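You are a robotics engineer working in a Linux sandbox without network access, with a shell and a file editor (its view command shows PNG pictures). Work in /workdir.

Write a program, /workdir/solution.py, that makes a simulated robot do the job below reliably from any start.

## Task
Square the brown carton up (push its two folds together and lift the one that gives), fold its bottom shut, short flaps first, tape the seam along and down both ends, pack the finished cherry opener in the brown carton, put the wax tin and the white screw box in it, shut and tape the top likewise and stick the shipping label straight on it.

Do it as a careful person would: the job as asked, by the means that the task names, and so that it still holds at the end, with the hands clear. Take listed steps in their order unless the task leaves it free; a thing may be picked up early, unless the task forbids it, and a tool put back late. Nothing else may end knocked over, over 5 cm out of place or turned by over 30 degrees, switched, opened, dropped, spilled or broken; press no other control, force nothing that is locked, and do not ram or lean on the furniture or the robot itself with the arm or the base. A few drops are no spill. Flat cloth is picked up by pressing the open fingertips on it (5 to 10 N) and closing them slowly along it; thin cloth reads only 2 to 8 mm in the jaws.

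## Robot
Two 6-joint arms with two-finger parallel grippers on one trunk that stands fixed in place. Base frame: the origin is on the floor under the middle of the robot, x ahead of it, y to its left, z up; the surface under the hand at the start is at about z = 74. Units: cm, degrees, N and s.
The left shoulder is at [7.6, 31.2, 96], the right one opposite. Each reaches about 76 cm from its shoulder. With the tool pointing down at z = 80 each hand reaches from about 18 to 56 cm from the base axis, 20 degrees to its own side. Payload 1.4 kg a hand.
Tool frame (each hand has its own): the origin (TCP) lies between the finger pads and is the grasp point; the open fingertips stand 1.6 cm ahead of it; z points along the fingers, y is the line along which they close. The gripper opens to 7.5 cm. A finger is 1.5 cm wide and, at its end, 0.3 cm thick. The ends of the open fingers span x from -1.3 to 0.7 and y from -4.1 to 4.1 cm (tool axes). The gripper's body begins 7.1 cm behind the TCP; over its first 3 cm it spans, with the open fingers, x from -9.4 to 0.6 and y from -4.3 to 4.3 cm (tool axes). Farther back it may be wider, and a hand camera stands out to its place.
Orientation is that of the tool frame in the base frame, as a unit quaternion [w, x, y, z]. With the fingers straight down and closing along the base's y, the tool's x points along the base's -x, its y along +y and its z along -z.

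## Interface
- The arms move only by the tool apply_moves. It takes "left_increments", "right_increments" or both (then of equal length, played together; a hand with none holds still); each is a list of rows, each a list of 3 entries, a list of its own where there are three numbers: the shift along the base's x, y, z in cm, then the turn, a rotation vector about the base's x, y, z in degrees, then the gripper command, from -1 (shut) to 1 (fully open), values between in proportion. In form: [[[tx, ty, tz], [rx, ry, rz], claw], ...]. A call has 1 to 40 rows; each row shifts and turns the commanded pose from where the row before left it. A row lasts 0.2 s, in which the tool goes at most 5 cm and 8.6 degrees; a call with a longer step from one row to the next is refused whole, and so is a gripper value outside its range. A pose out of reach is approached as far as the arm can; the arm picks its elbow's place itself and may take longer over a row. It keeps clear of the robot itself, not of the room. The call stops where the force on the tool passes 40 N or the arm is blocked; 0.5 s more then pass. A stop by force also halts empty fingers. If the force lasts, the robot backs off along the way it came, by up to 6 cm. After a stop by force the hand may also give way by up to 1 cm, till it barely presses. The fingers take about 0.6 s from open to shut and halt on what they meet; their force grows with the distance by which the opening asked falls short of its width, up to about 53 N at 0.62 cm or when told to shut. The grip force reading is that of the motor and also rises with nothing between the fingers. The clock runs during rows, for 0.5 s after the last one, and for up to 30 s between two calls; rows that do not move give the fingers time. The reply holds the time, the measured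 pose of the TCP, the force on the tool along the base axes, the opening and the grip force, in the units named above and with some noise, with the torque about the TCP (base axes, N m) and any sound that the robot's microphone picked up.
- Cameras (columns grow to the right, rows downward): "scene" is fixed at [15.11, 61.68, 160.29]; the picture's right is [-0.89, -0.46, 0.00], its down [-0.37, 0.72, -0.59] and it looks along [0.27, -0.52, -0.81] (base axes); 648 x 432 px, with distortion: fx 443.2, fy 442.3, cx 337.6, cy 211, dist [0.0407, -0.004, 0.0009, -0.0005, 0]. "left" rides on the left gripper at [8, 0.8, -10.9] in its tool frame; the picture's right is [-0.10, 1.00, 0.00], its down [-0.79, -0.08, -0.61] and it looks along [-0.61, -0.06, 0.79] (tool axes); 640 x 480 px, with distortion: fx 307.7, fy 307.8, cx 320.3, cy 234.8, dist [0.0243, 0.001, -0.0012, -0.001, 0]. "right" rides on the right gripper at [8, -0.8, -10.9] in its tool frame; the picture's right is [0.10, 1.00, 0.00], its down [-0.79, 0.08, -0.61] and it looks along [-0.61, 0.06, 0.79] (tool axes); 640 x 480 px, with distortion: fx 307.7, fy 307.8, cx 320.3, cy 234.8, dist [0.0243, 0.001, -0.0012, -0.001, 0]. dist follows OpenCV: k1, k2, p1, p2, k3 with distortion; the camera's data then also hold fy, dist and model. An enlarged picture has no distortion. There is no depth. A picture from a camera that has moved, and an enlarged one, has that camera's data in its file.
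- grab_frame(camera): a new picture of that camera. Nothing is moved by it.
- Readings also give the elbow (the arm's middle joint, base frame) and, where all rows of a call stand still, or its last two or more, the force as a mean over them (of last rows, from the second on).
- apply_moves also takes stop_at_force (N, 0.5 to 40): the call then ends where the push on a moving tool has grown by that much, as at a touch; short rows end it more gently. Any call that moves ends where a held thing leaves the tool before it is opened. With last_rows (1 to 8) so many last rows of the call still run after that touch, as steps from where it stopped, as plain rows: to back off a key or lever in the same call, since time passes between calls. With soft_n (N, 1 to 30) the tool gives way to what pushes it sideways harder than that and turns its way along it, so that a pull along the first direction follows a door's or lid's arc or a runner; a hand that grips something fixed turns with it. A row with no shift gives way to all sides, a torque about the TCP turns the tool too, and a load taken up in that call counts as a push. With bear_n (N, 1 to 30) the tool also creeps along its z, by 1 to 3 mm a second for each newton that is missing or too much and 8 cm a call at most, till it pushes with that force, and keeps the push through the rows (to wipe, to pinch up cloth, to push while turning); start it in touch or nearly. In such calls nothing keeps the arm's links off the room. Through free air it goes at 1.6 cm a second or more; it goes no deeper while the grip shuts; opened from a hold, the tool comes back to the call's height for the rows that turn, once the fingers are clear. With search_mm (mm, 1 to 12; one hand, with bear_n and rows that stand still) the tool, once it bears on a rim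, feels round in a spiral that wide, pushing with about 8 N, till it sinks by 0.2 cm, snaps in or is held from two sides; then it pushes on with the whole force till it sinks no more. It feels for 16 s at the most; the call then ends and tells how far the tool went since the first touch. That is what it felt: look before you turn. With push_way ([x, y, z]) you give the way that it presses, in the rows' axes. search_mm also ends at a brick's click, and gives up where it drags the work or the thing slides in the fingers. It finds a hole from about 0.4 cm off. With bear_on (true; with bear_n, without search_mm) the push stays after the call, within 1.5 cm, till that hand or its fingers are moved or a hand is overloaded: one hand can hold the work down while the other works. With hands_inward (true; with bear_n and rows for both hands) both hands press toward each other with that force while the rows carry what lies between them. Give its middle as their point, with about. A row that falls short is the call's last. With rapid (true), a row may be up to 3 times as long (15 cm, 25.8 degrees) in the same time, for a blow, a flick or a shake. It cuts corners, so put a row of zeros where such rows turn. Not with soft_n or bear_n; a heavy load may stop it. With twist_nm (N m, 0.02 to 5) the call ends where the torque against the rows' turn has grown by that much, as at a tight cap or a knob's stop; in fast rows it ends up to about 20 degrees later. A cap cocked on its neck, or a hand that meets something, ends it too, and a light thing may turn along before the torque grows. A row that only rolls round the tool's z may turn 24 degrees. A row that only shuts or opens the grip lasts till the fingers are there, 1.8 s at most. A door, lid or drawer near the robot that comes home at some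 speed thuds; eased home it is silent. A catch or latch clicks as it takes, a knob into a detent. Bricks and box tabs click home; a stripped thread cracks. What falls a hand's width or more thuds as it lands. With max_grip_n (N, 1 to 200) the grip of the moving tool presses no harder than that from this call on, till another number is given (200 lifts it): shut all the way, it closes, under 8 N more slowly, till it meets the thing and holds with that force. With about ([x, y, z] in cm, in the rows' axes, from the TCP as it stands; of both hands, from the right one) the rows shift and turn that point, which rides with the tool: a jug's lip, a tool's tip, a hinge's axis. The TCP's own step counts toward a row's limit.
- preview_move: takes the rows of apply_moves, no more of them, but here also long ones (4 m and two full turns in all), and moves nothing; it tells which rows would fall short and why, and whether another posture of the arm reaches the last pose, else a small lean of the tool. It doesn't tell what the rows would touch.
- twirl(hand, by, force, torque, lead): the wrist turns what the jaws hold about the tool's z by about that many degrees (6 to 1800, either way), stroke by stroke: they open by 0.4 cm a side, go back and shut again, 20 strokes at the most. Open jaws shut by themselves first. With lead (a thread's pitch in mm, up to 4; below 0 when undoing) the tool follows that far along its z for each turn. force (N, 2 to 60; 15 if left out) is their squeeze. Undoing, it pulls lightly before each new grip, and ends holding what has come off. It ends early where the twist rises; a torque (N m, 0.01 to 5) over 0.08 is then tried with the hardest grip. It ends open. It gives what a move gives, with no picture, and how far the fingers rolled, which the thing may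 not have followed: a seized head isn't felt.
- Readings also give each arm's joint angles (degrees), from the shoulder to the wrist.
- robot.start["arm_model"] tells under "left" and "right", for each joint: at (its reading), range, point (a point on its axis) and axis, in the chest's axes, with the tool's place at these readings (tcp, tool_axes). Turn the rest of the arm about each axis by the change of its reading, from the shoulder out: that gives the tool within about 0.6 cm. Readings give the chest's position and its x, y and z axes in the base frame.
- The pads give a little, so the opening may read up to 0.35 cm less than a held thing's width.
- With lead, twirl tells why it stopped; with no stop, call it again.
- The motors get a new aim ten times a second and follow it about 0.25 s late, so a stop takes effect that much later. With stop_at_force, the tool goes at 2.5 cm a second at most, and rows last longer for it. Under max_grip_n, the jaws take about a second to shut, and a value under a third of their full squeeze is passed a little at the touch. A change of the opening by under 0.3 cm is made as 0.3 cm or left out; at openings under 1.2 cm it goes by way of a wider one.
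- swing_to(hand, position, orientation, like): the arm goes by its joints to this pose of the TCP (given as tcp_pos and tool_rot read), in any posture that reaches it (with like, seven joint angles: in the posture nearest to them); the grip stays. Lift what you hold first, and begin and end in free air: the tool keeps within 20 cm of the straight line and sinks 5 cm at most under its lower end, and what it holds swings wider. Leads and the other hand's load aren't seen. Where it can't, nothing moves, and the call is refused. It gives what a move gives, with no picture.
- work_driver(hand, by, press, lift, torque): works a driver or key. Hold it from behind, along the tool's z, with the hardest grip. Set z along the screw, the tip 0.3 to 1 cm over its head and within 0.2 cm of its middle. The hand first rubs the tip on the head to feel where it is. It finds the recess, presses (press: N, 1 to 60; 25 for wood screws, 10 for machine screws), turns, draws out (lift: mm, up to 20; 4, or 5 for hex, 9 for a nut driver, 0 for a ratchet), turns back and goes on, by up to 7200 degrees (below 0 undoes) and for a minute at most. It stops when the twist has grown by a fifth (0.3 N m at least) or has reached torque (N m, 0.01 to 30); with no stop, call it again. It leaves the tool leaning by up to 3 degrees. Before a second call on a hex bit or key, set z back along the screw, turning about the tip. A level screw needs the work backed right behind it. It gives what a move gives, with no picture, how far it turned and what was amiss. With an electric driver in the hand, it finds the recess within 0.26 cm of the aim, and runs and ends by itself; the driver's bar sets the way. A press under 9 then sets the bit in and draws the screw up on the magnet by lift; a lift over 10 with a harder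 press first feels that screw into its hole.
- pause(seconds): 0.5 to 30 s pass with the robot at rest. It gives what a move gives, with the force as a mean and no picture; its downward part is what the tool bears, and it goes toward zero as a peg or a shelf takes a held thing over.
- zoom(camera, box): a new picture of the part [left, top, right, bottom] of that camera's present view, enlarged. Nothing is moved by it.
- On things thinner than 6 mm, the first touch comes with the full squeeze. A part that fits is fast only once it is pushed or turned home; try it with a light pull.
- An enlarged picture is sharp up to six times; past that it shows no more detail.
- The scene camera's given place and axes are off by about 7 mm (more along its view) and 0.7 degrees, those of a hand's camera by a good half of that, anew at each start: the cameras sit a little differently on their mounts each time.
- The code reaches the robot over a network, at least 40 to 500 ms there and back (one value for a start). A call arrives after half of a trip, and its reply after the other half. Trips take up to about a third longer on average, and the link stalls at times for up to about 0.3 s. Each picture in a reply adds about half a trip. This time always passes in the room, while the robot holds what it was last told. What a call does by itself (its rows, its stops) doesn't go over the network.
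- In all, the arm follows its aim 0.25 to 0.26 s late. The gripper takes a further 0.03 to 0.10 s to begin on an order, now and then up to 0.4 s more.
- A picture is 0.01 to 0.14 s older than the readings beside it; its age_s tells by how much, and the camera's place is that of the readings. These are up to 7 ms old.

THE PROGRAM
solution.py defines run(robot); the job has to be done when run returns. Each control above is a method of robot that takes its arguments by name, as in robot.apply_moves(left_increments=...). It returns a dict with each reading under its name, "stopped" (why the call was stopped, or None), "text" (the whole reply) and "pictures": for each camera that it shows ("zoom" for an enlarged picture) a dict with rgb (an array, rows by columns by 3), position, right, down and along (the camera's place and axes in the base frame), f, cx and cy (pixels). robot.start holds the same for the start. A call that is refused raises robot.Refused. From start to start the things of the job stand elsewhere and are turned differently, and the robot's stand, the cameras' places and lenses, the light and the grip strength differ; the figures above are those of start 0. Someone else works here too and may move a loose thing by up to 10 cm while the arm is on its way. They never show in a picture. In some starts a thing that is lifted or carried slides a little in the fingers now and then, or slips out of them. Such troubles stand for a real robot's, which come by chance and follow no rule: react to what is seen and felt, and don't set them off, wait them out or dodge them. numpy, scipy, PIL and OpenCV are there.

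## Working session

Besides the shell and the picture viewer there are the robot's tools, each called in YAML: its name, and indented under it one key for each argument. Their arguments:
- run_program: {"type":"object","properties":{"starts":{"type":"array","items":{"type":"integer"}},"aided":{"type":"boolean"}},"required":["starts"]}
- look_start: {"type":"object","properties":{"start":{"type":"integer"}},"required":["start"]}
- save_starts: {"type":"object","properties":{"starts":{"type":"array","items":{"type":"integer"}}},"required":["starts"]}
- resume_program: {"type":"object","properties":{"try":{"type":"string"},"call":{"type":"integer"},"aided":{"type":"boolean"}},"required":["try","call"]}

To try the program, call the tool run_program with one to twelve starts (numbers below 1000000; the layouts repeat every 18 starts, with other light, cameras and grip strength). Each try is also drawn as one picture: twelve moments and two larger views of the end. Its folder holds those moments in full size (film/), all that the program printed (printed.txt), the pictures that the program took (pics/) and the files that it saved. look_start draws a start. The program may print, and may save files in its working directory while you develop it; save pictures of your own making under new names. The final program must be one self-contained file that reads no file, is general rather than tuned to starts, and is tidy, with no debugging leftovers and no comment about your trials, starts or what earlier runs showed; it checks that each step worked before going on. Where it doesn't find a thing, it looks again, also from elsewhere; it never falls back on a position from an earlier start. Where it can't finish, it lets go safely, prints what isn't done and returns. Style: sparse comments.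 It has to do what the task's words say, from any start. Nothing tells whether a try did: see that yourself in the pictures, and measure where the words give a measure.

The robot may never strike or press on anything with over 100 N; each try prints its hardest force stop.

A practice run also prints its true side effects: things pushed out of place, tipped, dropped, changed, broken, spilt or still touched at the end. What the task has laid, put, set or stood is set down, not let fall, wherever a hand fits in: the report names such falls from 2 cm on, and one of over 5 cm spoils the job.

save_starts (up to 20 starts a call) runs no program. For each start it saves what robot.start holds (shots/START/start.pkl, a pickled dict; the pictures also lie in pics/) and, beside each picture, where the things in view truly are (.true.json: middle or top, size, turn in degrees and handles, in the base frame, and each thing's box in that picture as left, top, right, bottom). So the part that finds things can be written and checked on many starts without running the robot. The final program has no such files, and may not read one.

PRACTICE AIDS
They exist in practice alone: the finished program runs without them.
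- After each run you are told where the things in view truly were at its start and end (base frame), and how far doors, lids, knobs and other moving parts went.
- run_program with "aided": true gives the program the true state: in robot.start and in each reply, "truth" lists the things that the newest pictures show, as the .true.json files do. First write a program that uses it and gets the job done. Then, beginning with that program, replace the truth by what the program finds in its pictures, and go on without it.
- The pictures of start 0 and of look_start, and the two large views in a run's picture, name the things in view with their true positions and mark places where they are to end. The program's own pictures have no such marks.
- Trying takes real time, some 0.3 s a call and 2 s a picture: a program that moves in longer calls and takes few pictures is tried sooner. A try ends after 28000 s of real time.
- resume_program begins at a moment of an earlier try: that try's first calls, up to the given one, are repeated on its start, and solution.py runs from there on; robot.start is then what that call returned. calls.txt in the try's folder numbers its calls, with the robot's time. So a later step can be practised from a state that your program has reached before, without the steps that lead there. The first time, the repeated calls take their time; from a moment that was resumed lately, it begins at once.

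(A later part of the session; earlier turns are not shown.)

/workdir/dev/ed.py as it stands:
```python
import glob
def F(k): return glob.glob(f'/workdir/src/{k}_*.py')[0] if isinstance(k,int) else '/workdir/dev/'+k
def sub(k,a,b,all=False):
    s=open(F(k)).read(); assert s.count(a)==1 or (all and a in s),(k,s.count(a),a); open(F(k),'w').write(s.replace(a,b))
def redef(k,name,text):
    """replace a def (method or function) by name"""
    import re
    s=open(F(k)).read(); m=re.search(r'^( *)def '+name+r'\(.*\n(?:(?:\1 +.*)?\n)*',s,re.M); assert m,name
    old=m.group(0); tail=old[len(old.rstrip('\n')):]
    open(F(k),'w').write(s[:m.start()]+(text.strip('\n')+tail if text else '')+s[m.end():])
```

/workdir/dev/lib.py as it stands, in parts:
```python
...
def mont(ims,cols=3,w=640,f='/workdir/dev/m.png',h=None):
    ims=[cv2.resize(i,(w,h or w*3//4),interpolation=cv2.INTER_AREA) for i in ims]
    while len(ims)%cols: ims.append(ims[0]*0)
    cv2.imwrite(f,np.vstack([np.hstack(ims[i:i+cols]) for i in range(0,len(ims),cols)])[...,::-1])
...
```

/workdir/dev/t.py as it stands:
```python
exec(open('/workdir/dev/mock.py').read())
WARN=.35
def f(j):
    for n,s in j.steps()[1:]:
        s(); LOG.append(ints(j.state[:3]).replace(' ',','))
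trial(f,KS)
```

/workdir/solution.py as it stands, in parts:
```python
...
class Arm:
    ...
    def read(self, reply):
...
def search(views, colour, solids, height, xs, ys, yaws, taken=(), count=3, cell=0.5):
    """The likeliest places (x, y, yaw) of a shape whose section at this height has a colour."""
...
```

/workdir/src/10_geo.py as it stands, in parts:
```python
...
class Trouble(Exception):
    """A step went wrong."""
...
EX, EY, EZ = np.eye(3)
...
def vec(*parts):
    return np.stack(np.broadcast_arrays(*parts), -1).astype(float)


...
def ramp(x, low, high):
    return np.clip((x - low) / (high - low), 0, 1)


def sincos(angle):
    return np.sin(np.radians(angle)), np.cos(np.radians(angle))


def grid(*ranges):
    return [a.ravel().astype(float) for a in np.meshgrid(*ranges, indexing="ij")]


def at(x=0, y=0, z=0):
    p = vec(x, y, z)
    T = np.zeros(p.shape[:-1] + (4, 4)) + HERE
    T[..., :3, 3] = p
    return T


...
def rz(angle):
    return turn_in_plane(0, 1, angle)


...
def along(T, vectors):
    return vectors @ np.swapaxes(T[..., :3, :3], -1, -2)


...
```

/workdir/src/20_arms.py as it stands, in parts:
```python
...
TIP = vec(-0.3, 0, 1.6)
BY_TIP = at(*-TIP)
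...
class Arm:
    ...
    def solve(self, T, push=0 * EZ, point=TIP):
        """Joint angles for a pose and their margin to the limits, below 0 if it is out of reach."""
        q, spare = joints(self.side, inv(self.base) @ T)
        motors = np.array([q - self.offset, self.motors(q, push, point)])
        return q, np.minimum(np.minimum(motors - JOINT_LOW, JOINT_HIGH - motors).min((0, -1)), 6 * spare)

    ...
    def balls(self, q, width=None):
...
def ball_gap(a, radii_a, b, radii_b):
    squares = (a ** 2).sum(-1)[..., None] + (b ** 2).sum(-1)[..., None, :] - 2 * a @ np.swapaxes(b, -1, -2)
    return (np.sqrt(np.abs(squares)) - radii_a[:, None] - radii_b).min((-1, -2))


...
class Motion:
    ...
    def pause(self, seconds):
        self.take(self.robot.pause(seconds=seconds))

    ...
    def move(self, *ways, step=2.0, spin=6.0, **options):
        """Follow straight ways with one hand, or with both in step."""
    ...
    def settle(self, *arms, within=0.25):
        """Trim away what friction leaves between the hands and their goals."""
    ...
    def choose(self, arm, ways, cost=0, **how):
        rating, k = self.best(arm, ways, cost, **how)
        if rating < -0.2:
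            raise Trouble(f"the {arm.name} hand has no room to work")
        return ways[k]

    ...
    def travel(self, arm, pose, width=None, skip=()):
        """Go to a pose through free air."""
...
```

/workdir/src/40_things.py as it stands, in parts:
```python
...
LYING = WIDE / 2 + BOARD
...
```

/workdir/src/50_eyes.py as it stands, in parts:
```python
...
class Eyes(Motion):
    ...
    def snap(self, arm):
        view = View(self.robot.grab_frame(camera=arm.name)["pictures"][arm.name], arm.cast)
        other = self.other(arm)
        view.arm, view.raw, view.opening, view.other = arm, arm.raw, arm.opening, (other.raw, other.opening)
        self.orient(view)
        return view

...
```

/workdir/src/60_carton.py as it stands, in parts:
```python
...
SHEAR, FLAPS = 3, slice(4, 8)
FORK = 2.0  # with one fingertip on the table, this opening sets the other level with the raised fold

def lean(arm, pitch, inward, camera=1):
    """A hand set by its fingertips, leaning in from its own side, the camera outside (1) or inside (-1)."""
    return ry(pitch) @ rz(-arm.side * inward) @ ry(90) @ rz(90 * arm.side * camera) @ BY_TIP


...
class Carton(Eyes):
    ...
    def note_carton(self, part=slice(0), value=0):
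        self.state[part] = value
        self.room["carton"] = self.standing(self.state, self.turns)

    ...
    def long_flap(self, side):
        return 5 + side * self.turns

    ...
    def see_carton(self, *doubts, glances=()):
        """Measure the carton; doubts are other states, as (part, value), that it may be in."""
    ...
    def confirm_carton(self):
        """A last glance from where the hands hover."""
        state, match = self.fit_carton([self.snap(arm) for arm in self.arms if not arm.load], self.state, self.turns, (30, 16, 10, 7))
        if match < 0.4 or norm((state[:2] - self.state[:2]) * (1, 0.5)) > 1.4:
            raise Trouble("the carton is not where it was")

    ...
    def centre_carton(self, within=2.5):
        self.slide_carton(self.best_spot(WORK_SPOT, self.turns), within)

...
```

```bash
cd /workdir && dev/pr 59 . 14; ls runs/059_start1
```

```text
--- 059_start1
#56 confirm [0.7 0. -0.4 -1.3] 1.02
#67 see k0 [30.6 -3.7 -0.8] 88 2 -1 -4 0 d [-0. -2.9 -1.8] m0.75/1 | e [0.4 0.1 -0.2] 89 0 0 0 0 tilt 0
== 2 turn its bottom up #67 t146 cpu9
#71 see k0 [30.6 -3.7 0.1] 88 2 -1 -4 0 d [-0.1 -0. 0.9] m0.87/1 | e [0.3 0.1 0.6] 89 0 0 0 0 tilt 0
#80 see k0 [31.2 -1.3 0.3] 89 2 -1 -4 0 d [0.2 -0.3 0.3] m0.95/1 | e [0.2 0.2 0.3] 89 0 0 0 1 tilt 0
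#93 see k1 [32.6 0.4 -4.9] 94 -1 -4 -1 -3 d [-1.4 0.4 -4.9] m0.92/1 | e [0.1 0.2 0.8] 95 0 0 0 1 tilt 90
== 3 fold the bottom's short flaps #93 t200 cpu13
#97 see k1 [32.6 0.3 -5.3] 95 0 -1 -2 -1 d [0. -0.1 -0.4] m0.92/1 | e [0.1 0.2 0.4] 95 0 0 0 1 tilt 90
#109 see k1 [33.1 0.4 -4.6] 93 -1 92 -3 92 d [0.5 0.1 0.7] m0.82/1 | e [0.4 0.1 0.6] 92 -2 97 -2 96 tilt 90
== 4 fold the bottom's long flaps #109 t241 cpu14
#113 confirm [-0.2 1.4 -0.3 0.1] 0.94
#122 see k1 [33.6 0. -6.2] 93 -2 92 52 92 d [0.5 -0.4 -1.7] m0.82/1 | e [0.4 0.1 0.7] 92 -1 97 53 96 tilt 90
#133 see k1 [32.7 -0.1 -8.4] 92 53 92 52 92 d [-0.9 -0.2 -2.2] m0.88/1 | e [0.2 0.2 0.8] 92 53 97 53 96 tilt 90
== end #133 t309 cpu16
--- 059_start10
== 2 turn its bottom up #55 t128 cpu8
#59 see k0 [34.1 -15.1 -5.2] 90 -5 2 4 -1 d [0. 0.2 0. ] m0.85/1 | e [-0.1 0. -0.2] 91 0 0 0 0 tilt 0
#68 see k0 [35.8 -1. -0.2] 91 -5 2 0 0 d [0.3 0. -0.2] m0.91/1 | e [0.3 0.2 -0.4] 91 0 1 0 0 tilt 0
#80 see k1 [34.8 -0.9 0.7] 89 3 1 -3 0 d [-0.7 0.1 0.7] m0.91/1 | e [0.2 -0. -0.7] 89 0 1 0 0 tilt 90
== 3 fold the bottom's short flaps #80 t201 cpu13
#84 see k1 [34.9 -0.9 0.7] 89 2 1 -3 -1 d [0.1 -0. 0.1] m0.89/1 | e [0.3 -0. -0.6] 89 0 1 0 0 tilt 90
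#93 see k1 [37.1 -2.7 -0.2] 90 7 1 -1 4 d [0.1 0.3 -0.2] m0.94/1 | e [0.1 0.2 -0.9] 90 0 1 0 0 tilt 90
#105 see k1 [37.6 -2.6 0.1] 89 2 92 -2 92 d [0.5 0.1 0.4] m0.90/1 | e [0.6 0.1 -0.6] 89 0 96 0 98 tilt 90
== 4 fold the bottom's long flaps #105 t262 cpu15
#109 confirm [-0.8 2.1 -2.5 0.1] 0.88
#116 see k1 [38. -2.9 -3.5] 90 -1 92 51 92 d [0.4 -0.3 -3.6] m0.87/1 | e [0.7 0.1 -0.2] 91 0 96 53 98 tilt 90
#120 confirm [-0.5 -0.6 -0.8 0.2] 1.0
#127 see k1 [37.6 -2.9 -3.4] 89 53 92 68 92 d [-0.4 0. 0.1] m0.82/1 | e [0.5 0.2 -0.1] 90 53 96 53 97 tilt 90
== end #127 t328 cpu17
--- 059_start14
#116 see k1 [37.7 -0.2 0.6] 90 0 92 1 92 d [0.3 0. -0.2] m0.81/1 | e [0.4 0.1 0.3] 89 0 97 0 97 tilt 90
== 4 fold the bottom's long flaps #116 t236 cpu14
#120 confirm [-0.3 0.7 -0.1 0.3] 0.94
#128 see k1 [39.2 -1.3 -4.2] 89 -1 92 28 92 d [1.5 -1.2 -4.8] m0.59/81 | e [0.3 0. 0.7] 88 0 97 26 97 tilt 90
#128 !! a long flap stands up crease
#139 see k1 [37.3 -0.2 0.5] 89 1 92 26 93 d [0.3 -0.2 0.5] m0.85/1 | e [0.1 -0. 0.2] 89 0 97 26 97 tilt 90
#152 see k1 [38.6 -0.3 0.3] 89 1 92 26 93 d [1.4 -0.1 -0.2] m0.77/2 | e [0.4 -0. -0. ] 88 0 97 26 97 tilt 90
#152 !! a long flap stands up crease
#165 see k1 [40. -0.3 -0. ] 89 1 92 25 93 d [1.4 0. -0.3] m0.74/2 | e [0.2 0.2 0.8] 88 0 97 26 97 tilt 90
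#165 !! a long flap stands up crease
#176 see k1 [37.5 0.1 0.8] 90 -2 92 26 93 d [0.5 0.1 0.8] m0.87/1 | e [0.3 0. 0.5] 89 0 97 26 97 tilt 90
#188 see k1 [39. 0.1 1.5] 88 0 92 27 94 d [1.6 -0. 0.7] m0.80/2 | e [0.5 0. 0.6] 88 0 96 26 97 tilt 90
#188 !! a long flap stands up crease
Stopped: a long flap stands up. Not done: fold the bottom's long flaps.
calls.txt
film
film.png
pics
printed.txt
rec.pkl
solution.py
step00.pkl
step01.pkl
step02.pkl
step03.pkl
step04.pkl
step05.pkl
```

```bash
cd /workdir && python3 - <<'E'
import re
for r in ('058_start14','059_start14'):
    s=open(f'runs/{r}/solution.py').read()
    m=re.search(r'^( *)def crease\(.*\n(?:(?:\1 +.*)?\n)*',s,re.M)
    print(r, m.group(0) if m and r[2]=='9' else '')
E
dev/pr 58 '== 4|#1[0-9][0-9]' 8; dev/pr 60 . 30
```

```text
058_start14 
059_start14     def crease(self, side):
        """Fold the near (-1) or far (1) long flap with one hand, while the other props the opposite wall."""
        flap = self.long_flap(side)
        if self.state[flap] > 38:
            return
        self.centre_carton()
        arm, prop = self.arms[::-side]
        angle, inward, height, push, press = CREASE.T
        tips = self.mouth @ at(side * (LYING - np.r_[-2, inward, inward[-1]]), 0, np.r_[height[0], height, 7])
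        pitch, slant = grid(np.arange(55, 106, 5), np.arange(30, 61, 5))
        options = tips @ lean(arm, pitch[:, None] + (side < 0) * np.r_[0, angle, 45] / 4, slant[:, None])
        way = self.choose(arm, options, (np.abs(pitch - 80 - 15 * side) + np.abs(slant - 45)) / 60, skip=("carton", "arms"), width=0)

        pitch, slant, roll = grid(np.arange(30, 111, 10), np.arange(15, 76, 10), np.arange(0, 181, 30))
        spots = self.mouth @ at(-side * (LYING + vec(2.5, 0.5)), 0, -1.5)
        options = spots @ (lean(prop, pitch, slant) @ at(*TIP) @ rz(-prop.side * roll) @ BY_TIP)[:, None]
        swept = arm.balls(arm.solve(way[[0, 4, 6, 8, 9]])[0], 0)
        apart = ball_gap(*prop.balls(prop.solve(options[:, 1])[0], 0), swept[0].reshape(-1, 3), np.tile(swept[1], 5))
        hold = self.choose(prop, options, np.maximum(2 - apart, 0), push=8 * side * EX, skip=("arms",), width=0, touch=("carton",), room=1)

        self.travel(prop, hold[0], 0)
        self.travel(arm, way[0], 0)
        self.confirm_carton()
        self.settle(*self.arms, within=0.3)
        self.move(arm.way(way[1:-1], along(self.mouth, vec(-side * push, 0, -press))),
                  prop.way(hold[1], along(self.mouth, vec(side * push, 0, 0))), step=0.9)
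        self.pause(10)
        self.move(arm.way(way[-1]), prop.way(hold[0]))
        self.note_carton(flap, 52)
        self.see_carton((flap, 5), (flap, 30))
        if self.state[flap] < 38:
            raise Trouble("a long flap stands up")



--- 058_start1
#120 confirm [-0.4 1.8 -0.4 -1.5] 0.84
#120 !! the carton is not where it was confirm_carton<crease
#125 confirm [-0.4 2. -0.4 -2.4] 0.87
#125 !! the carton is not where it was confirm_carton<crease
#130 confirm [-0.4 1.3 -0.4 -1. ] 0.87
#130 !! the carton is not where it was confirm_carton<crease
#136 confirm [-0.4 1.5 -0.4 -1.7] 0.86
#136 !! the carton is not where it was confirm_carton<crease
--- 058_start10
#100 see k0 [34.7 -10.2 -13.6] 2 8 0 -4 0 d [2.7 3.5 -9.6] m0.95/1 | e [-0.2 -0.1 -0.2] 2 0 0 0 0 tilt 0
#106 REACH move<pinch<take_folds<bend_walls
#106 !! a pose was out of reach move<pinch<take_folds<bend_walls<square_up
#113 see k0 [36.3 -8.7 -14.6] 12 7 1 -3 1 d [1.6 1.4 -1. ] m0.69/135 | e [-1.2 -2.5 0.4] 2 1 -1 0 0 tilt 0
#117 confirm [1. 2.8 -0.7 -10.4] 1.01
#117 !! the carton is not where it was confirm_carton<take_folds<bend_walls<square_up
--- 058_start14
#103 see k1 [37.2 -0.2 -0. ] 89 0 -2 -1 2 d [0.2 -0.2 -0. ] m0.91/1 | e [0. 0. -1.] 88 0 1 0 0 tilt 90
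#115 see k1 [37.8 -0.2 0.9] 90 0 92 1 92 d [0.6 -0.1 0.9] m0.78/1 | e [0.5 0.2 -0.1] 88 0 99 0 100 tilt 90
== 4 fold the bottom's long flaps #115 t256 cpu14
#119 confirm [-0.5 0.8 -0.1 0.6] 0.95
#125 see k1 [38.3 -0.5 -0.4] 89 1 92 44 92 d [0.5 -0.3 -1.3] m0.79/1 | e [0.4 0.1 0.9] 88 0 99 46 100 tilt 90
#135 see k1 [37.8 -0.6 -1.3] 89 46 92 48 92 d [-0.5 -0. -0.9] m0.89/1 | e [0.6 0.3 1.2] 89 46 99 46 99 tilt 90
== end #135 t296 cpu16
--- 060_start14
#168 l [28.8 0.2 100.9] e [0.8 0.3 0. ] F [-0. 1. 1.] 0.0 r [45.3 0.2 92. ] e [-0.6 -0. -0.9] F [-1. -1. 1.] 0.0
#169 l [34.4 1.1 100.5] e [3.7 1.2 0.1] F [-1. 1. 1.] 0.0 r [40.8 0.3 92.1] e [-5.1 0.1 -0.8] F [-1. -1. 1.] 0.0
#170 l [37.3 1.1 96.6] e [3.4 1.1 -0.2] F [-2. 0. -3.] 0.0 r [42.3 0.5 92.3] e [-3.6 0.2 -0.6] F [0. -0. 0.] 0.0
#171 l [36.4 -0.2 96.1] e [2.3 -0.2 1.4] F [-2. -1. -9.] 0.0 r [45.7 0.4 92.5] e [-0.2 0.2 -0.4] F [0. -1. 0.] 0.0
#172 l [36.3 -0.2 96. ] e [2.3 -0.2 1.3] F [-2. -1. -9.] 0.0 r [45.7 0.4 92.6] e [-0.2 0.2 -0.3] F [0. -1. 0.] 0.0
#173 l [33.9 -0.2 101.2] e [0.1 -0.2 -0.2] F [-0. 1. 1.] 0.0 r [47.8 0.5 92.9] e [-0.1 0.2 0. ] F [0. 0. -0.] 0.0
#174 l [31.9 16.7 111.5] e [0.3 -0.3 -0.4] F [-2. 1. 2.] 0.0 r [47.8 0.5 93. ] e [-0.1 0.3 0.1] F [0. 0. -0.] 0.0
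#176 l [31.9 16.7 111.6] e [0.2 -0.3 -0.4] F [-1. 1. 2.] 0.0 r [25.8 -14.8 104.5] e [-0.1 0. -0.1] F [-0. -1. 1.] 0.0
#177 see k1 [30.8 0.5 -1.8] 89 17 92 55 92 d [-6. 0.5 -2.7] m0.73/29 | e [0.4 0.2 0.2] 88 20 96 54 97 tilt 90
#177 !! a long flap stands up crease
#178 l [31.9 16.6 111.5] e [0. -0.1 -0. ] F [-0. 0. 0.] 0.0 r [25.6 -14.8 104.3] e [-0.2 -0. -0.2] F [-0. -1. 1.] 0.0
#179 l [31.3 18.4 89.3] e [-0.1 0.3 -0. ] F [4. -6. -2.] 7.5 r [25.6 -14.8 104.3] e [-0.2 0. -0.2] F [-0. -1. 1.] 0.0
#180 l [31.3 18.4 89.3] e [-0. 0.3 -0. ] F [4. -5. -1.] 7.5 r [30.3 -17.1 89.3] e [-0. -0. -0.] F [0. 1. -0.] 7.5
#183 l [36.9 17.5 89. ] e [-0.1 -0.1 -0.4] F [-2. 3. 1.] 7.5 r [36.8 -17.6 89.4] e [-0.2 -0. 0.1] F [-0. 1. -0.] 7.5
#184 l [25.9 11.2 108.4] e [0.1 0. 0.1] F [-0. -1. -1.] 7.5 r [36.8 -17.6 89.4] e [-0.2 -0. 0.1] F [-0. 1. -0.] 7.5
#186 l [25.9 11.2 108.4] e [0.1 0. 0.1] F [0. -1. -1.] 7.5 r [25.3 -11.2 106.6] e [0. -0. -0.] F [-0. -0. 0.] 7.5
#187 see k1 [37. 0. 0.6] 89 21 92 72 92 d [-0. 0. 0.6] m0.83/1 | e [-0. 0.1 0.3] 89 20 96 53 97 tilt 90
#188 l [25.9 11.2 108.4] e [0.1 0. 0.1] F [0. -1. -1.] 7.5 r [47.6 -0. 93. ] e [-0.4 -0.1 0.1] F [-0. -0. -1.] 0.0
#189 l [26.1 0.1 100.6] e [0.2 0.2 0.2] F [0. -1. -1.] 0.0 r [47.6 0.1 93. ] e [-0.5 -0. 0.1] F [-0. -0. -0.] 0.0
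#192 l [25.9 -0.1 100.3] e [0. 0. -0.1] F [0. -0. -0.] 0.0 r [47.8 0.1 92.9] e [-0.3 -0. 0. ] F [-1. -1. -1.] 0.0
#193 l [28.7 -0. 100.9] e [0.5 0.1 -0. ] F [-0. -0. 0.] 0.0 r [45.3 -0.1 92.1] e [-0.7 -0.2 -0.8] F [-1. -1. 1.] 0.0
#194 l [34.4 0.8 100.4] e [3.5 0.9 0. ] F [-0. 1. 1.] 0.0 r [40.3 0.1 91.9] e [-5.7 -0. -1. ] F [-1. -1. 1.] 0.0
#195 l [37.4 1. 96.6] e [3.4 1.1 -0.1] F [-1. -1. -5.] 0.0 r [42.1 0.2 91.8] e [-3.9 0.1 -1.1] F [0. -1. 1.] 0.0
#196 l [35.9 -0.4 95.4] e [1.7 -0.3 0.7] F [-2. 0. -8.] 0.0 r [45.7 0.2 92.3] e [-0.3 0.1 -0.6] F [-0. -1. 1.] 0.0
#197 l [35.9 -0.4 95.5] e [1.7 -0.4 0.8] F [-2. 0. -8.] 0.0 r [45.7 0.2 92.3] e [-0.3 0.1 -0.6] F [-0. -1. 1.] 0.0
#198 l [34.2 -0.4 100.9] e [0.3 -0.4 -0.5] F [-1. 2. 1.] 0.0 r [47.9 0.1 92.8] e [-0.1 -0. -0.1] F [-1. -1. 0.] 0.0
#199 l [29.8 16.7 109.9] e [0.3 -0.1 -0.2] F [-2. 1. 2.] 0.0 r [48. 0.1 92.8] e [-0.1 0. -0.1] F [-1. -1. -0.] 0.0
#201 l [29.8 16.7 109.9] e [0.3 -0.1 -0.2] F [-2. 1. 2.] 0.0 r [27.9 -17.6 111.9] e [-0.1 0.3 0.2] F [1. 0. -1.] 0.0
#202 see k1 [31. 0.6 -3.7] 90 51 92 55 93 d [-5.9 0.6 -4.3] m0.91/1 | e [0.4 0.1 -0.1] 89 20 96 54 96 tilt 90
== end #202 t426 cpu9
```

```bash
cd /workdir && cat > /tmp/e.py <<'E'
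import sys; sys.path.insert(0,'/workdir/dev')
from ed import *
redef(60,'crease','''
    def fold_long_flaps(self):
        doubts = [(slice(4, 8, 2), angles) for angles in ((5, 5), (5, 50), (50, 5), (28, 28))]
        self.see_carton(*doubts)
        for side in (1, -1):
            flap = self.long_flap(side)
            if self.state[flap] < 42:
                self.centre_carton()
                self.see_carton((flap, 5), (flap, 28), glances=[self.crease(side, max(self.state[flap], 0))])
            if self.state[flap] < 42:
                raise Trouble("a long flap stands up")

    def crease(self, side, resting):
        """Fold the near (-1) or far (1) long flap with one hand, while the other props the opposite wall."""
        arm, prop = self.arms[::-side]
        angles = np.linspace(resting, 90, 13)
        (s, c), radius = sincos(angles), np.interp(angles, (45, 90), (6.45, 5.6))
        inward, height = radius * s - 0.3 * c, radius * c + 0.3 * s
        tips = self.mouth @ at(side * (LYING - np.r_[inward[0] - 3 - side, inward, 5.6]), 0, np.r_[height[0], height, 7])
        push, press = (np.interp(angles, CREASE[0], row) * ramp(angles, resting, 1.8 * resting + 1) for row in CREASE[1:])
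        pitch, slant = grid(np.arange(50, 106, 5), np.arange(25, 61, 5))
        options = tips @ lean(arm, pitch[:, None] + (side < 0) * np.r_[0, angles, 45] / 4, slant[:, None])
        way = self.choose(arm, options, (np.abs(pitch - 63 + 3 * side) + np.abs(slant - 40 + 5 * side)) / 60, skip=("carton", "arms"), width=0)

        pitch, slant, roll = grid(np.arange(30, 111, 10), np.arange(15, 76, 10), np.arange(0, 181, 30))
        spots = self.mouth @ at(-side * (LYING + vec(2.5, 0.5)), 0, -1.5)
        options = spots @ (lean(prop, pitch, slant) @ at(*TIP) @ rz(-prop.side * roll) @ BY_TIP)[:, None]
        centres, radii = arm.balls(arm.solve(way[::2])[0], 0)
        apart = ball_gap(*prop.balls(prop.solve(options[:, 1])[0], 0), centres.reshape(-1, 3), np.tile(radii, len(centres)))
        hold = self.choose(prop, options, np.maximum(2 - apart, 0), push=8 * side * EX, skip=("arms",), width=0, touch=("carton",), room=1)

        self.travel(prop, hold[0], 0)
        self.travel(arm, way[0], 0)
        self.confirm_carton()
        self.settle(*self.arms, within=0.3)
        self.move(arm.way(way[1:-1], along(self.mouth, vec(-side * push, 0, -press))),
                  prop.way(hold[1], along(self.mouth, vec(side * push, 0, 0))), step=0.9)
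        self.pause(10)
        self.move(arm.way(way[-1]), prop.way(hold[0]))
        self.note_carton(self.long_flap(side), 52)
        return self.snap(arm)
''')
sub(60,'''FORK = 2.0 ''','''# A long flap's angle, and the push inward and downward that it takes there.
CREASE = np.array([(0, 10, 20, 30, 45, 60, 75, 90), (1, 4, 6.5, 8, 8, 6.5, 3.5, 0), (0, 0.7, 2.3, 4.5, 5.5, 5.5, 5.5, 8)])
FORK = 2.0 ''')
E
python3 /tmp/e.py; echo "tracing(['crease'],4)" > dev/x.py; dev/both dev/t.py; python3 dev/build.py x.py from=59:14:4
```

```text
Traceback (most recent call last):
  File "/workdir/dev/t.py", line 6, in <module>
    trial(f,KS)
    ~~~~~^^^^^^
  File "<string>", line 58, in trial
  File "/workdir/dev/t.py", line 5, in f
    s(); LOG.append(ints(j.state[:3]).replace(' ',','))
    ~^^
  File "/workdir/src/90_job.py", line 8, in <lambda>
    ("fold the bottom's long flaps", lambda: [self.crease(side) for side in (1, -1)])]
                                              ~~~~~~~~~~~^^^^^^
TypeError: Carton.crease() missing 1 required positional argument: 'resting'
Traceback (most recent call last):
  File "/workdir/dev/t.py", line 6, in <module>
    trial(f,KS)
    ~~~~~^^^^^^
  File "<string>", line 58, in trial
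  File "/workdir/dev/t.py", line 5, in f
    s(); LOG.append(ints(j.state[:3]).replace(' ',','))
    ~^^
  File "/workdir/src/90_job.py", line 8, in <lambda>
    ("fold the bottom's long flaps", lambda: [self.crease(side) for side in (1, -1)])]
                                              ~~~~~~~~~~~^^^^^^
TypeError: Carton.crease() missing 1 required positional argument: 'resting'
resume 059_start14 call 116
1368 lines
```

```bash
cd /workdir && python3 -c "
import sys; sys.path.insert(0,'/workdir/dev')
from ed import *
sub(90,'lambda: [self.crease(side) for side in (1, -1)]','self.fold_long_flaps')"; dev/both dev/t.py | cut -c1-170; python3 dev/build.py x.py from=59:14:4
```

```text
0 37,-13,0 37,-2,0 | 179s cpu10
1 31,-1,0 carry0.3(joint@7 q4)(joint@7 q4) 35,0,0 | 171s cpu11
2 35,-6,0 37,0,0 | 168s cpu7
3 34,-11,0 carry0.3(self@1)(self@1) 34,-2,0 37,-2,0 | 200s cpu12
4 42,-9,0 40,-6,0 37,-2,0 | 196s cpu10
5 37,-1,0 | 156s cpu7
6 35,-1,0 | 152s cpu8
7 32,-5,0 37,-3,0 37,0,0 | 192s cpu11
8 32,-3,4 carry0.2(self@0)(self@0) 34,0,0 | 170s cpu10
9 35,0,0 | 161s cpu10
10 pinch>r-0.1(self@0) pinch>r-0.2(self@2) 36,-16,-6 37,-4,0 | 162s cpu10
11 37,-7,0 37,0,0 | 171s cpu8
12 42,0,0 37,0,0 | 175s cpu10
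13 37,-14,-4 37,-2,0 | 178s cpu9
14 35,-7,0 37,-3,0 37,0,0 | 180s cpu9
15 37,0,0 | 151s cpu7
16 35,-1,0 | 153s cpu8
17 35,-9,0 37,-3,0 37,0,0 | 190s cpu10
resume 059_start14 call 116
1368 lines
```

resume_program:
  try: "059_start14"
  call: 116
  aided: true

```text
start 14: the program ran to its end; ended at 307 s after 50 calls; force stops 0; side effects: none; picture: runs/063_start14/film.png
truly, at the start (base frame, cm): brown carton middle [35.8, 0.5, 74.2], turned -96.0 degrees; finished cherry opener middle [40.0, 30.8, 76.0], turned 174.0 degrees; brown carton inside top [30.3, 1.1, 82.6], turned -96.0 degrees; wax tin middle [60.0, 28.8, 75.1], turned -141.0 degrees; white screw box middle [63.5, 18.6, 75.0], turned 111.0 degrees; shipping label middle [63.3, -39.1, 81.5], turned -77.0 degrees; brown carton back wall middle [34.0, -15.9, 75.1], turned to 178.0 degrees (shut 90.0, open 0.0); brown carton back bottom flap middle [23.8, -14.8, 75.1], turned to 0.0 degrees (shut 90.0, open 0.0); brown carton front bottom flap middle [25.6, 1.6, 74.2], turned to 0.0 degrees (shut 90.0, open 0.0); brown carton back top flap middle [44.1, -17.0, 75.1], turned to 0.0 degrees (shut 90.0, open 0.0); brown carton left wall middle [36.5, 7.2, 74.9], turned to 2.0 degrees (shut 90.0, open 0.0); brown carton front top flap middle [46.0, -0.6, 74.2], turned to 0.0 degrees (shut 90.0, open 0.0); brown carton left bottom flap middle [26.7, 8.3, 74.9], turned to 0.0 degrees (shut 90.0, open 0.0); brown carton left top flap middle [46.3, 6.1, 74.9], turned to 0.0 degrees (shut 90.0, open 0.0); wax rag middle [53.5, 59.3, 90.1], its own corners [[42.7, 69.8, 90.1], [42.8, 49.1, 90.1], [63.7, 49.1, 90.1], [63.6, 69.9, 90.1]], 100% lying open; blue tape gun middle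 [40.4, -42.6, 76.9], turned 10.0 degrees
truly, at the end (base frame, cm): brown carton middle [28.5, -0.7, 88.4], turned -94.0 degrees; finished cherry opener middle [40.0, 30.8, 76.0], turned 174.0 degrees; brown carton inside top [36.9, -1.3, 93.9], turned -94.0 degrees; wax tin middle [60.0, 28.8, 75.1], turned -141.0 degrees; white screw box middle [63.5, 18.6, 75.0], turned 111.0 degrees; shipping label middle [63.3, -39.1, 81.5], turned -77.0 degrees; brown carton front bottom flap middle [31.9, -1.0, 97.0], turned to 53.4 degrees (shut 90.0, open 0.0); brown carton right bottom flap middle [36.2, -12.4, 93.6], turned to 96.7 degrees (shut 90.0, open 0.0); brown carton back bottom flap middle [42.0, -1.9, 97.0], turned to 53.3 degrees (shut 90.0, open 0.0); brown carton right wall middle [35.9, -16.6, 88.4], turned to 89.4 degrees (shut 90.0, open 0.0); brown carton left bottom flap middle [37.7, 9.6, 93.6], turned to 96.9 degrees (shut 90.0, open 0.0); brown carton left wall middle [38.1, 13.7, 88.4], turned to 89.4 degrees (shut 90.0, open 0.0); brown carton back wall middle [45.4, -2.1, 88.4], turned to 90.6 degrees (shut 90.0, open 0.0); brown carton front top flap middle [28.6, -0.7, 78.1], turned to 1.3 degrees (shut 90.0, open 0.0); brown carton right top flap middle [35.8, -16.6, 78.5], turned to -0.0 degrees (shut 90.0, open 0.0); brown carton back top flap middle [45.3, -2.1, 78.1], turned to 0.4 degrees (shut 90.0, open 0.0)
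truly, parts that move: brown carton back wall turns from 90 (shut) to 0 (open) degrees: 178 at the start, 90.6 to 178 on the way, 90.6 at the end; brown carton back bottom flap turns from 90 (shut) to 0 (open) degrees: 0 at the start, 0 to 90.6 on the way, 53.3 at the end; brown carton front bottom flap turns from 90 (shut) to 0 (open) degrees: 0 at the start, 0 to 90.6 on the way, 53.4 at the end; brown carton back top flap turns from 90 (shut) to 0 (open) degrees: 0 at the start, 0 to 9.1 on the way, 0.4 at the end; brown carton left wall turns from 90 (shut) to 0 (open) degrees: 2 at the start, 2 to 89.4 on the way, 89.4 at the end; brown carton front top flap turns from 90 (shut) to 0 (open) degrees: 0 at the start, -1 to 2.6 on the way, 1.3 at the end; brown carton left bottom flap turns from 90 (shut) to 0 (open) degrees: 0 at the start, 0 to 97.4 on the way, 96.9 at the end; brown carton left top flap turns from 90 (shut) to 0 (open) degrees: 0 at the start, 0 to 0 on the way, 0 at the end
```

```bash
cd /workdir && dev/pr - . 40
```

```text
--- 063_start14
== 4 fold the bottom's long flaps #116 t237 cpu0
#120 see k1 [37.8 -0.3 0.7] 90 0 92 1 92 d [0.1 -0.1 0.1] m0.85/5 | e [0.5 0. 0.4] 89 0 97 0 97 tilt 90
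#126 r [50.5 0. 100.9] 0 0 0 | [37.3 -0.3 0.3] 89 0 97 0 97 90
#128 r [47.9 -0.1 101.2] -1 0 0 l [28.2 -0.4 93.1] 1 0 -1 | [37. -0.3 0.3] 89 0 97 1 97 90
#130 r [44.9 0.1 101.4] -4 0 -3 l [28.5 -0.3 93. ] 8 -1 -1 | [37. -0.3 0.3] 89 0 97 18 97 90
#132 r [40.8 -0. 98.2] -6 0 -5 l [28.8 -0.2 93. ] 8 0 -1 | [37.3 -0.3 -0.8] 89 0 97 62 97 90
#134 r [39. 0. 95.3] 0 1 -6 l [28.8 -0.2 93. ] 4 -1 -1 | [37.4 -0.3 -0.8] 89 0 97 91 97 90
#136 r [40.4 -0.1 95.3] 4 3 -11 l [28.6 -0.3 92.8] 1 0 -1 | [38.5 -0.3 -0.8] 89 0 97 91 97 90
#139 r [41. 0.1 100.8] -1 -1 2 l [26.8 -0.4 92.7] -1 1 0 | [37.8 -0.3 -0.8] 89 0 97 53 97 90
#144 see k1 [38.1 -0.4 -0.6] 90 1 92 53 93 d [0.4 -0.1 -1.3] m0.80/3 | e [0.4 -0.1 0.2] 89 0 97 53 97 tilt 90
#150 r [49.1 -0.5 92.8] 0 0 -1 | [37.8 -0.3 -0.8] 89 0 97 53 97 90
#152 l [29.4 0.1 100.6] 2 -2 -1 r [47.5 -0.6 92.1] -2 -1 1 | [37.4 -0.3 -1.4] 89 5 97 53 97 90
#154 l [31.9 0.1 99.7] 8 -1 -5 r [47.5 -0.8 92.1] -8 0 1 | [37.3 -0.4 -2. ] 89 34 97 53 97 90
#156 l [35.6 0.2 97.4] 4 0 -4 r [46.9 -0.8 92.1] -6 0 1 | [36.8 -0.3 -2.6] 89 73 97 53 97 90
#158 l [36.1 -0.1 95.4] -1 -2 -10 r [47.1 -0.7 92.4] 0 0 0 | [36.7 -0.3 -2.6] 89 91 97 53 97 90
#161 l [35.4 -0.5 101. ] -1 2 1 r [49.1 -0.4 92.7] 0 0 0 | [37. -0.5 -2. ] 89 53 97 53 97 90
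#166 see k1 [37.4 -0.2 -2.2] 90 55 92 51 93 d [-0.8 0.2 -1.6] m0.75/3 | e [0.4 0.3 -0.2] 89 53 97 53 97 tilt 90
== end #166 t306 cpu4
```

```bash
cd /workdir && python3 -c "
import sys; sys.path.insert(0,'/workdir/dev')
from ed import *
sub(60,'(6.45, 5.6))','(6.45, 5.2))'); sub(60,'5.5, 5.5, 5.5, 8)','5.5, 5.5, 6, 9)'); sub(60,'8, 8, 6.5, 3.5, 0)','8, 8, 6, 3, 0)')"; cat old/exp17.py; echo ------; cat old/exp18.py; echo -----; cat old/exp19.py; for r in 45 46 47; do dev/pr $r . 45 | cut -c1-190; done 2>&1 | head -110
```

```text
def run(robot):
    b=boot(robot); C,Y=cpose(b,(37.85,1.8,-4))
    def go(h,v,z,t,fv=0,fz=0,step=0.7,u=0):
        s=SIDE[h]; b.move(**{h:[ghold(h,C+Y@vec(u,s*v,z),Y@GH(h,t),Y@vec(0,-s*fv,-fz))]},step=step)
        print('      rel',Y.T@(gpose(b.arms[h])[0]-C))
    b.move(left=[holder('left',C,Y,4),holder('left',C,Y,5,v=17,c=1)])
    go('right',7,1.2,10,0,5); go('right',-1,1.2,10,1,5)
    for z in (3,5,6,7,8,9,10): go('right',-1,z,10)
    shot(b,'a','left')
    G=rz(90)@GH('right',0); P=vec(31,0,99)
    b.glide(right=[ghold('right',P,G)],left=[ghold('left',P,G,w=0,c=1,back=9)])
    shot(b,'a','left'); inhand(b,b.R)
    P,G=gpose(b.R)
    b.move(left=[ghold('left',P,G,w=0,c=1)],step=1.5)
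    shot(b,'a','left')
    b.move(left=[(b.L.cp,b.L.cR,-1)],max_grip_n=200)
    shot(b,'a','scene',P+vec(0,0,20),20)
    b.move(right=[(b.R.p,b.R.R,1)],left=[ghold('left',P,G)])
    b.move(right=[ghold('right',P,G,w=0,back=9)],step=1.5)
    shot(b,'a','right'); inhand(b,b.L)
    b.glide(left=[ghold('left',C+Y@vec(0,19,4),Y@GH('left',0))],right=[(b.R.cp,b.R.cR)])
    b.glide(right=[holder('right',C,Y,8,v=12),holder('right',C,Y,3)])
    b.move(right=[holder('right',C,Y,0.3,15)],step=1)
    shot(b,'a','right'); inhand(b,b.L)
    go('left',19,-6.5,3,step=2); shot(b,'a','right'); inhand(b,b.L)
    for f in (0,1,2,3,4,5): go('left',16.6,-6.5,3,f); peek(b); inhand(b,b.L)
    go('left',16.6,-1,3,4.5); go('left',17.5,3,3); go('left',13.5,3,10); go('left',13.5,1.2,10,0,5); go('left',5,1.2,10,1,5); go('left',5,3,10)
    b.move(right=[holder('right',C,Y,4),holder('right',C,Y,5,v=19,c=1)])
    go('left',5,1.2,10,1,5,u=1); go('left',-6,1.2,10,1,5,u=1); go('left',-6,11,10); go('left',25,11,0,step=3)
    shot(b,'a','scene',C,25)
------
QUIET=True
def run(robot):
    b=boot(robot); C,Y=cpose(b,(37.6,2,-3)); h='left'; a=b.L
    def go(v,z,t,fv=0,fz=0,step=0.7,u=0,pr=True):
        b.move(left=[ghold(h,C+Y@vec(u,v,z),Y@GH(h,t),Y@vec(0,-fv,-fz))],step=step); s=b.last.get('heard','')
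        if pr:
            P,G=troll(b,a); print(b.calls+BASE,(u,v,z,fv,fz),'meas',Y.T@(gpose(a)[0]-C),'true',Y.T@(P-C),'ax',np.degrees(Y.T@G[:,2])[1:],'felt',felt(a,gpose(a)[0]),s)
        return s
    go(9.7,4,10,step=3,u=2,pr=False)
    for u in (2.0,1.6,1.2,0.8,0.4,0):
        go(9.7,3,10,u=u,pr=False)
        if go(9.7,2,10,0,6,u=u): break
    for v in (8.5,7,5.5,4,2.5,1,-1,-3): go(v,2,10,1,6,u=u)
    go(-3,13,10); go(18,8,3,step=3,pr=False)
    b.glide(right=[holder('right',C,Y,8,v=12),holder('right',C,Y,3)])
    b.move(right=[holder('right',C,Y,0.3,17)],step=1)
    go(17,-4,3,step=2)
    for f in (0,1.5,2.5,3.5,4.5,5.5,6.5):
        if go(14.4,-4,3,f): break
    for z in (-5,-6,-7,-5,-3,-1,0,1): go(14.4,z,3,f)
    go(15,3,3); go(12,3,10); go(12,2,10,0,6); go(9,2,10,1,6); go(9,13,10);go(25,13,10,step=3,pr=False)
    b.move(right=[holder('right',C,Y,4),holder('right',C,Y,5,v=19,c=1)])
    shot(b,'a','scene',C,22)
-----
QUIET=True; STRICT=False
def run(robot):
    b=boot(robot); rs=np.random.RandomState(3); out=[]
    park={n:chain(n,vec(25*SIDE[n]*(n=='left'),-10,90,40,0,0))[2:] for n in SIDE}
    b.glide(left=[park['left']],right=[park['right']])
    for n in SIDE:
        Q=[]; s=SIDE[n]
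        while len(Q)<26:
            q=rs.uniform(vec(-5,-35,40,-70,-80,-110),vec(60,50,150,85,80,110))*vec(-s,1,1,1,1,1)
            pts,_,p,R=chain(n,q); eye=p+R@vec(8,0,-10.9)
            if unit(vec(48,8,74)-eye)@R@vec(-0.45,0,0.89)>0.92 and min(p[2],eye[2],pts[4,2]-5)>97 and min(p[0],pts[4,0],eye[0])>22 and abs(p[1])<30: Q.append(q)
        q=b.arms[n].q
        while Q:
            q=Q.pop(int(np.argmin([np.abs(x-q).sum() for x in Q]))); q0=b.arms[n].q
            b.glide(**{n:[chain(n,q)[2:]]})
            r=robot.grab_frame(camera=n); pic=r['pictures'][n]; a=b.arms[n]
            out.append(dict(n=n,qc=q,q=a.q,q0=q0,p=a.p,R=a.R,pic={k:v for k,v in pic.items() if k!='rgb'},truth=r['truth']))
        b.glide(**{n:[park[n]]})
    pickle.dump(out,open('cal.pkl','wb'))
    print(out[0]['pic'])
--- 045_start9
      rel [-0.3 16.4 -6.7]
    -> C[29.3, 2.4, 88.4] y-93.0 t90 lw=88 lb=92 rb=96 fb=90 bb=90 rt=1 ft=-0 
      gun centre err [ 0.8  0.9 -0.4] handle err [ 0.9  0.3 -0.8] grip 58.0
#236 t502 L[39.9 19.8 114.3] e[0.1 -0.1 -3.8] r7.5 F[-0. 1. 0.] o2.18  
      rel [ 0.  15.3 -6.4]
    -> C[29.3, 2.4, 88.4] y-93.0 t90 lw=88 lb=92 rb=96 fb=90 bb=90 rt=1 ft=-0 
      gun centre err [ 0.8  0.8 -0.3] handle err [ 1.   0.3 -0.9] grip 58.0
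#238 t504 L[39.8 19.5 114.5] e[0.1 0.2 -4. ] r8.3 F[-1. 1. 1.] o2.18  
      rel [ 0.1 14.5 -6.2]
    -> C[29.3, 2.4, 88.4] y-93.0 t90 lw=88 lb=92 rb=96 fb=90 bb=90 rt=1 ft=-0 
      gun centre err [ 0.9  1.  -0.4] handle err [ 1.   0.3 -0.9] grip 57.6
#240 t506 L[39.8 19.5 114.5] e[0.2 0.7 -4.4] r9.9 F[0. 2. 0.] o2.18  
      rel [ 0.1 14.4 -6.1]
    -> C[29.3, 2.4, 88.4] y-93.0 t90 lw=88 lb=92 rb=96 fb=90 bb=90 rt=1 ft=-0 
      gun centre err [ 0.8  1.  -0.4] handle err [ 1.   0.4 -0.9] grip 58.3
#242 t507 L[39.8 19.4 114.5] e[0.3 1.2 -4.8] r11.6 F[0. 0. 0.] o2.18  
      rel [ 0.2 14.3 -6.1]
    -> C[29.3, 2.4, 88.4] y-93.0 t90 lw=88 lb=92 rb=96 fb=90 bb=90 rt=1 ft=-0 
      gun centre err [ 0.8  1.1 -0.4] handle err [ 0.9  0.4 -0.9] grip 57.5
#244 t509 L[39.8 19.4 114.5] e[0.4 1.6 -5.1] r13.5 F[0. 2. 0.] o2.18  
      rel [ 0.1 14.1 -6. ]
    -> C[29.3, 2.4, 88.4] y-93.0 t90 lw=88 lb=92 rb=96 fb=90 bb=90 rt=1 ft=-0 
      gun centre err [ 0.8  1.2 -0.4] handle err [ 1.   0.5 -0.9] grip 57.8
#246 t512 L[39.8 19.4 119.9] e[0.6 1.3 -5. ] r12.4 F[-1. 2. 0.] o2.18  
      rel [ 0.1 14.2 -0.7]
#247 t514 L[39.9 21.2 123.7] e[0.3 -0.3 -3.6] r7.1 F[-1. -1. -0.] o2.18  
      rel [-0.2 17.2  2.9]
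#248 t517 L[39.4 14.1 123.8] e[0.2 -0.3 -2.8] r5.6 F[-2. 1. -0.] o2.18  
      rel [-0.3 13.3  3. ]
#249 t520 L[39.4 14. 118.9] e[-0. -0.2 -2.2] r4.4 F[0. -1. 0.] o2.18  
      rel [-2.6 14.9 -1.6]
#250 t523 L[38.8 7.9 117.5] e[-0. 2.9 -4.1] r17.9 F[-0. 7. 0.] o2.18  
      rel [-3.9 13.7 -1.8]
#251 t526 L[38.8 5.9 123.7] e[0.1 -0.1 -2.4] r5.3 F[-0. 0. 1.] o2.18  
      rel [-0.2  5.7  3. ]
#252 t528 R[36.7 -18.3 100.7] e[0.3 0. 0. ] r0.6 F[4. 0. 1.] o7.5  
#253 t531 L[39.6 5.2 122.8] e[-0.2 0.3 1.2] r2.1 F[-2. 2. -1.] o2.18  {'heard': 'rip'}
      rel [1.3 3.6 2. ]
#254 t535 L[38.9 -5.6 123. ] e[-0.1 0.5 1.3] r1.6 F[-1. 2. 2.] o2.18  {'heard': 'snap'}
      rel [ 1.1 -7.4  2.1]
#255 t539 L[38. -5.3 132.1] e[0.2 -0.7 -1.8] r3.0 F[0. 1. -5.] o2.18  
      rel [-0.1 -6.3 11.3]
#256 t543 L[40.6 30.2 131.5] e[0.7 0.1 -3.7] r8.1 F[-1. -0. -6.] o2.18  
      rel [-0.3 25.2 10.9]
    -> 257 a C[29.2, 2.5, 88.4] y-93.0 t90 lw=88 lb=92 rb=96 fb=90 bb=90 ft=0 
--- 046_start9
    -> C[29.1, 2.4, 88.4] y-93.0 t90 lw=88 lb=92 rb=96 fb=90 bb=90 lt=1 ft=0 
262 (2.0, 9.7, 2, 0, 6) meas [ 1.5 10.1  1.5] true [ 2.2 11.9  1.3] ax [-1.6  2.5] felt [ 1.1  0.2 -2.1] 
265 (1.6, 9.7, 2, 0, 6) meas [ 0.9 10.4  1.5] true [ 1.5 12.2  1.3] ax [-1.8  1.7] felt [ 1.4  0.2 -1.9] 
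268 (1.2, 9.7, 2, 0, 6) meas [ 0.5 10.2  1.5] true [ 1.2 12.   1.3] ax [-1.9  2.3] felt [ 2.   0.3 -2.3] rip
270 (1.2, 8.5, 2, 1, 6) meas [0.6 8.2 1.6] true [ 1.3 10.2  1.3] ax [-2.4  2.2] felt [ 1.7 -0.4 -2.2] 
272 (1.2, 7, 2, 1, 6) meas [0.6 7.  1.6] true [1.5 8.9 1.3] ax [-2.7  2.7] felt [ 1.6 -0.4 -1.7] 
274 (1.2, 5.5, 2, 1, 6) meas [0.8 5.3 1.6] true [1.7 7.1 1.3] ax [-2.7  2.8] felt [ 0.8 -0.4 -1.3] 
276 (1.2, 4, 2, 1, 6) meas [0.7 3.8 1.6] true [1.6 5.9 1.3] ax [-2.7  2.7] felt [ 0.9 -0.3 -1.4] 
278 (1.2, 2.5, 2, 1, 6) meas [0.7 2.4 1.6] true [1.6 4.4 1.3] ax [-2.6  2.7] felt [ 1.3 -0.4 -1.5] 
280 (1.2, 1, 2, 1, 6) meas [0.7 1.  1.6] true [1.5 3.  1.3] ax [-2.7  2.7] felt [ 1.2 -0.3 -1.3] 
282 (1.2, -1, 2, 1, 6) meas [ 0.7 -1.   1.6] true [1.5 1.2 1.3] ax [-2.6  2.7] felt [ 1.2 -0.4 -1.2] snap
284 (1.2, -3, 2, 1, 6) meas [ 0.7 -3.1  1.7] true [ 1.6 -1.1  1.3] ax [-2.7  2.7] felt [ 1.2 -0.3 -0.8] 
286 (0, -3, 13, 0, 0) meas [-0.2 -3.3 13.1] true [ 0.5 -1.6 12.6] ax [-1.6  3.3] felt [1.4 0.5 3.5] 
291 (0, 17, -4, 0, 0) meas [-0.3 16.9 -4. ] true [ 0.3 18.5 -4.7] ax [-1.4  3.1] felt [1.5 0.2 2.7] 
293 (0, 14.4, -4, 0, 0) meas [-0.5 14.4 -4.3] true [ 0.  16.3 -4.9] ax [-1.6  3. ] felt [1.2 0.4 3.2] 
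295 (0, 14.4, -4, 1.5, 0) meas [-0.5 14.2 -4.1] true [-0.1 16.3 -4.8] ax [-1.5  2.4] felt [ 1.7 -1.   2.7] 
297 (0, 14.4, -4, 2.5, 0) meas [-0.5 14.  -4.1] true [ 0.2 16.3 -4.8] ax [-1.2  3.1] felt [ 1.4 -2.1  2.8] 
299 (0, 14.4, -4, 3.5, 0) meas [-0.5 14.  -4. ] true [ 0.2 16.3 -4.8] ax [-1.4  3. ] felt [ 1.7 -3.1  2.5] 
301 (0, 14.4, -4, 4.5, 0) meas [-0.4 13.8 -4. ] true [ 0.1 16.3 -4.8] ax [-1.7  2.9] felt [ 1.6 -3.9  2.7] rip
303 (0, 14.4, -5, 4.5, 0) meas [-0.1 13.9 -4.6] true [ 0.5 16.3 -5.3] ax [-1.7  3.6] felt [ 2.4 -4.2  1.4] 
305 (0, 14.4, -6, 4.5, 0) meas [-0.1 13.8 -5.6] true [ 0.4 16.2 -6.3] ax [-1.4  3.1] felt [ 2.1 -4.1  1.7] 
307 (0, 14.4, -7, 4.5, 0) meas [-0.  13.8 -6.5] true [ 0.4 16.3 -7.3] ax [-1.3  3. ] felt [ 2.1 -4.2  1.6] 
309 (0, 14.4, -5, 4.5, 0) meas [-0.1 13.8 -4.9] true [ 0.5 16.3 -5.6] ax [-1.5  3.7] felt [ 0.5 -3.8  3.3] 
311 (0, 14.4, -3, 4.5, 0) meas [-0.2 13.8 -3.1] true [ 0.5 16.3 -3.8] ax [-1.8  3.5] felt [ 0.1 -3.7  3.9] rip
313 (0, 14.4, -1, 4.5, 0) meas [-0.1 13.8 -1. ] true [ 0.2 16.3 -1.8] ax [-1.6  3. ] felt [-0.  -3.7  3.9] rip
315 (0, 14.4, 0, 4.5, 0) meas [-0.2 13.7 -0.1] true [ 0.2 16.3 -0.8] ax [-1.6  3. ] felt [ 0.1 -3.7  3.9] 
317 (0, 14.4, 1, 4.5, 0) meas [0.4 9.9 2.6] true [ 1.2 10.7  1.9] ax [-3.9  6.3] felt [ 1.  -1.1  3.3] rip
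319 (0, 15, 3, 0, 0) meas [-0.4 14.6  3.1] true [ 0.3 16.3  2.4] ax [-1.5  3.7] felt [1.6 0.4 2.6] 
321 (0, 12, 3, 0, 0) meas [-0.3 11.7  2.9] true [ 0.4 13.4  2.5] ax [-1.7  3.2] felt [1.4 0.5 3.1] 
323 (0, 12, 2, 0, 6) meas [-1.  12.6  1.5] true [-0.3 14.4  1.3] ax [-1.9  1.7] felt [ 3.8  0.4 -3.4] 
325 (0, 9, 2, 1, 6) meas [-0.7  9.2  1.5] true [ 0.  11.3  1.3] ax [-2.4  2.1] felt [ 2.  -0.5 -2. ] rip
327 (0, 9, 13, 0, 0) meas [-0.2  8.5 13.3] true [ 0.4 10.3 12.9] ax [-1.6  3.3] felt [2.3 0.6 2.6] snap
    -> 331 a C[29.2, 2.4, 88.4] y-93.0 t90 lw=88 lb=92 rb=96 fb=90 bb=90 lt=1 ft=-0 
--- 047_start17
{'position': array([ 28.8,  18.5, 109.6]), 'right': array([-0.3,  0.9, -0.4]), 'down': array([0.6, 0.5, 0.6]), 'along': array([ 0.7, -0. , -0.7]), 'f': 307.7, 'cx': 320.3, 'cy': 234.8, 'fy':
--- 047_start35
{'position': array([ 28.6,  18.5, 109.5]), 'right': array([-0.3,  0.9, -0.4]), 'down': array([0.6, 0.5, 0.6]), 'along': array([ 0.7, -0. , -0.7]), 'f': 307.7, 'cx': 320.3, 'cy': 234.8, 'fy':
--- 047_start53
{'position': array([ 28.6,  18.5, 109.6]), 'right': array([-0.3,  0.9, -0.4]), 'down': array([0.6, 0.5, 0.6]), 'along': array([ 0.7, -0. , -0.7]), 'f': 307.7, 'cx': 320.3, 'cy': 234.8, 'fy':
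```

```bash
cd /workdir && ls runs/045_start9/pics runs/046_start9/pics | grep png | grep -v scene | tr '\n' ' '; ls runs/045_start9 runs/046_start9 | tr '\n' ' '; cat > /tmp/v.py <<'E'
exec(open('/workdir/dev/lib.py').read())
fs=sorted(glob.glob('/workdir/runs/045_start9/pics/*.png')); fs=[f for f in fs if 'scene' not in f]+sorted(glob.glob('/workdir/runs/046_start9/pics/*zoom.png'))
print([os.path.basename(f) for f in fs])
mont([cv2.imread(f)[...,::-1] for f in fs],3,420)
E
dev/py /tmp/v.py
```

```text
260_zoom.png 272_left.png 275_left.png 277_left.png 280_zoom.png 283_right.png 287_right.png 289_right.png 314_zoom.png 316_zoom.png 390_zoom.png runs/045_start9: calls.txt film film.png log.pkl pics printed.txt s217_a.pkl s217_a.png s219_a.pkl s219_a.png s221_a.pkl s221_a.png s224_a.pkl s224_a.png s227_a.pkl s227_a.png s231_a.pkl s231_a.png s233_a.pkl s233_a.png s257_a.pkl s257_a.png solution.py  runs/046_start9: calls.txt film film.png log.pkl pics printed.txt s331_a.pkl s331_a.png solution.py ['260_zoom.png', '272_left.png', '275_left.png', '277_left.png', '280_zoom.png', '283_right.png', '287_right.png', '289_right.png', '314_zoom.png', '316_zoom.png', '390_zoom.png']
```

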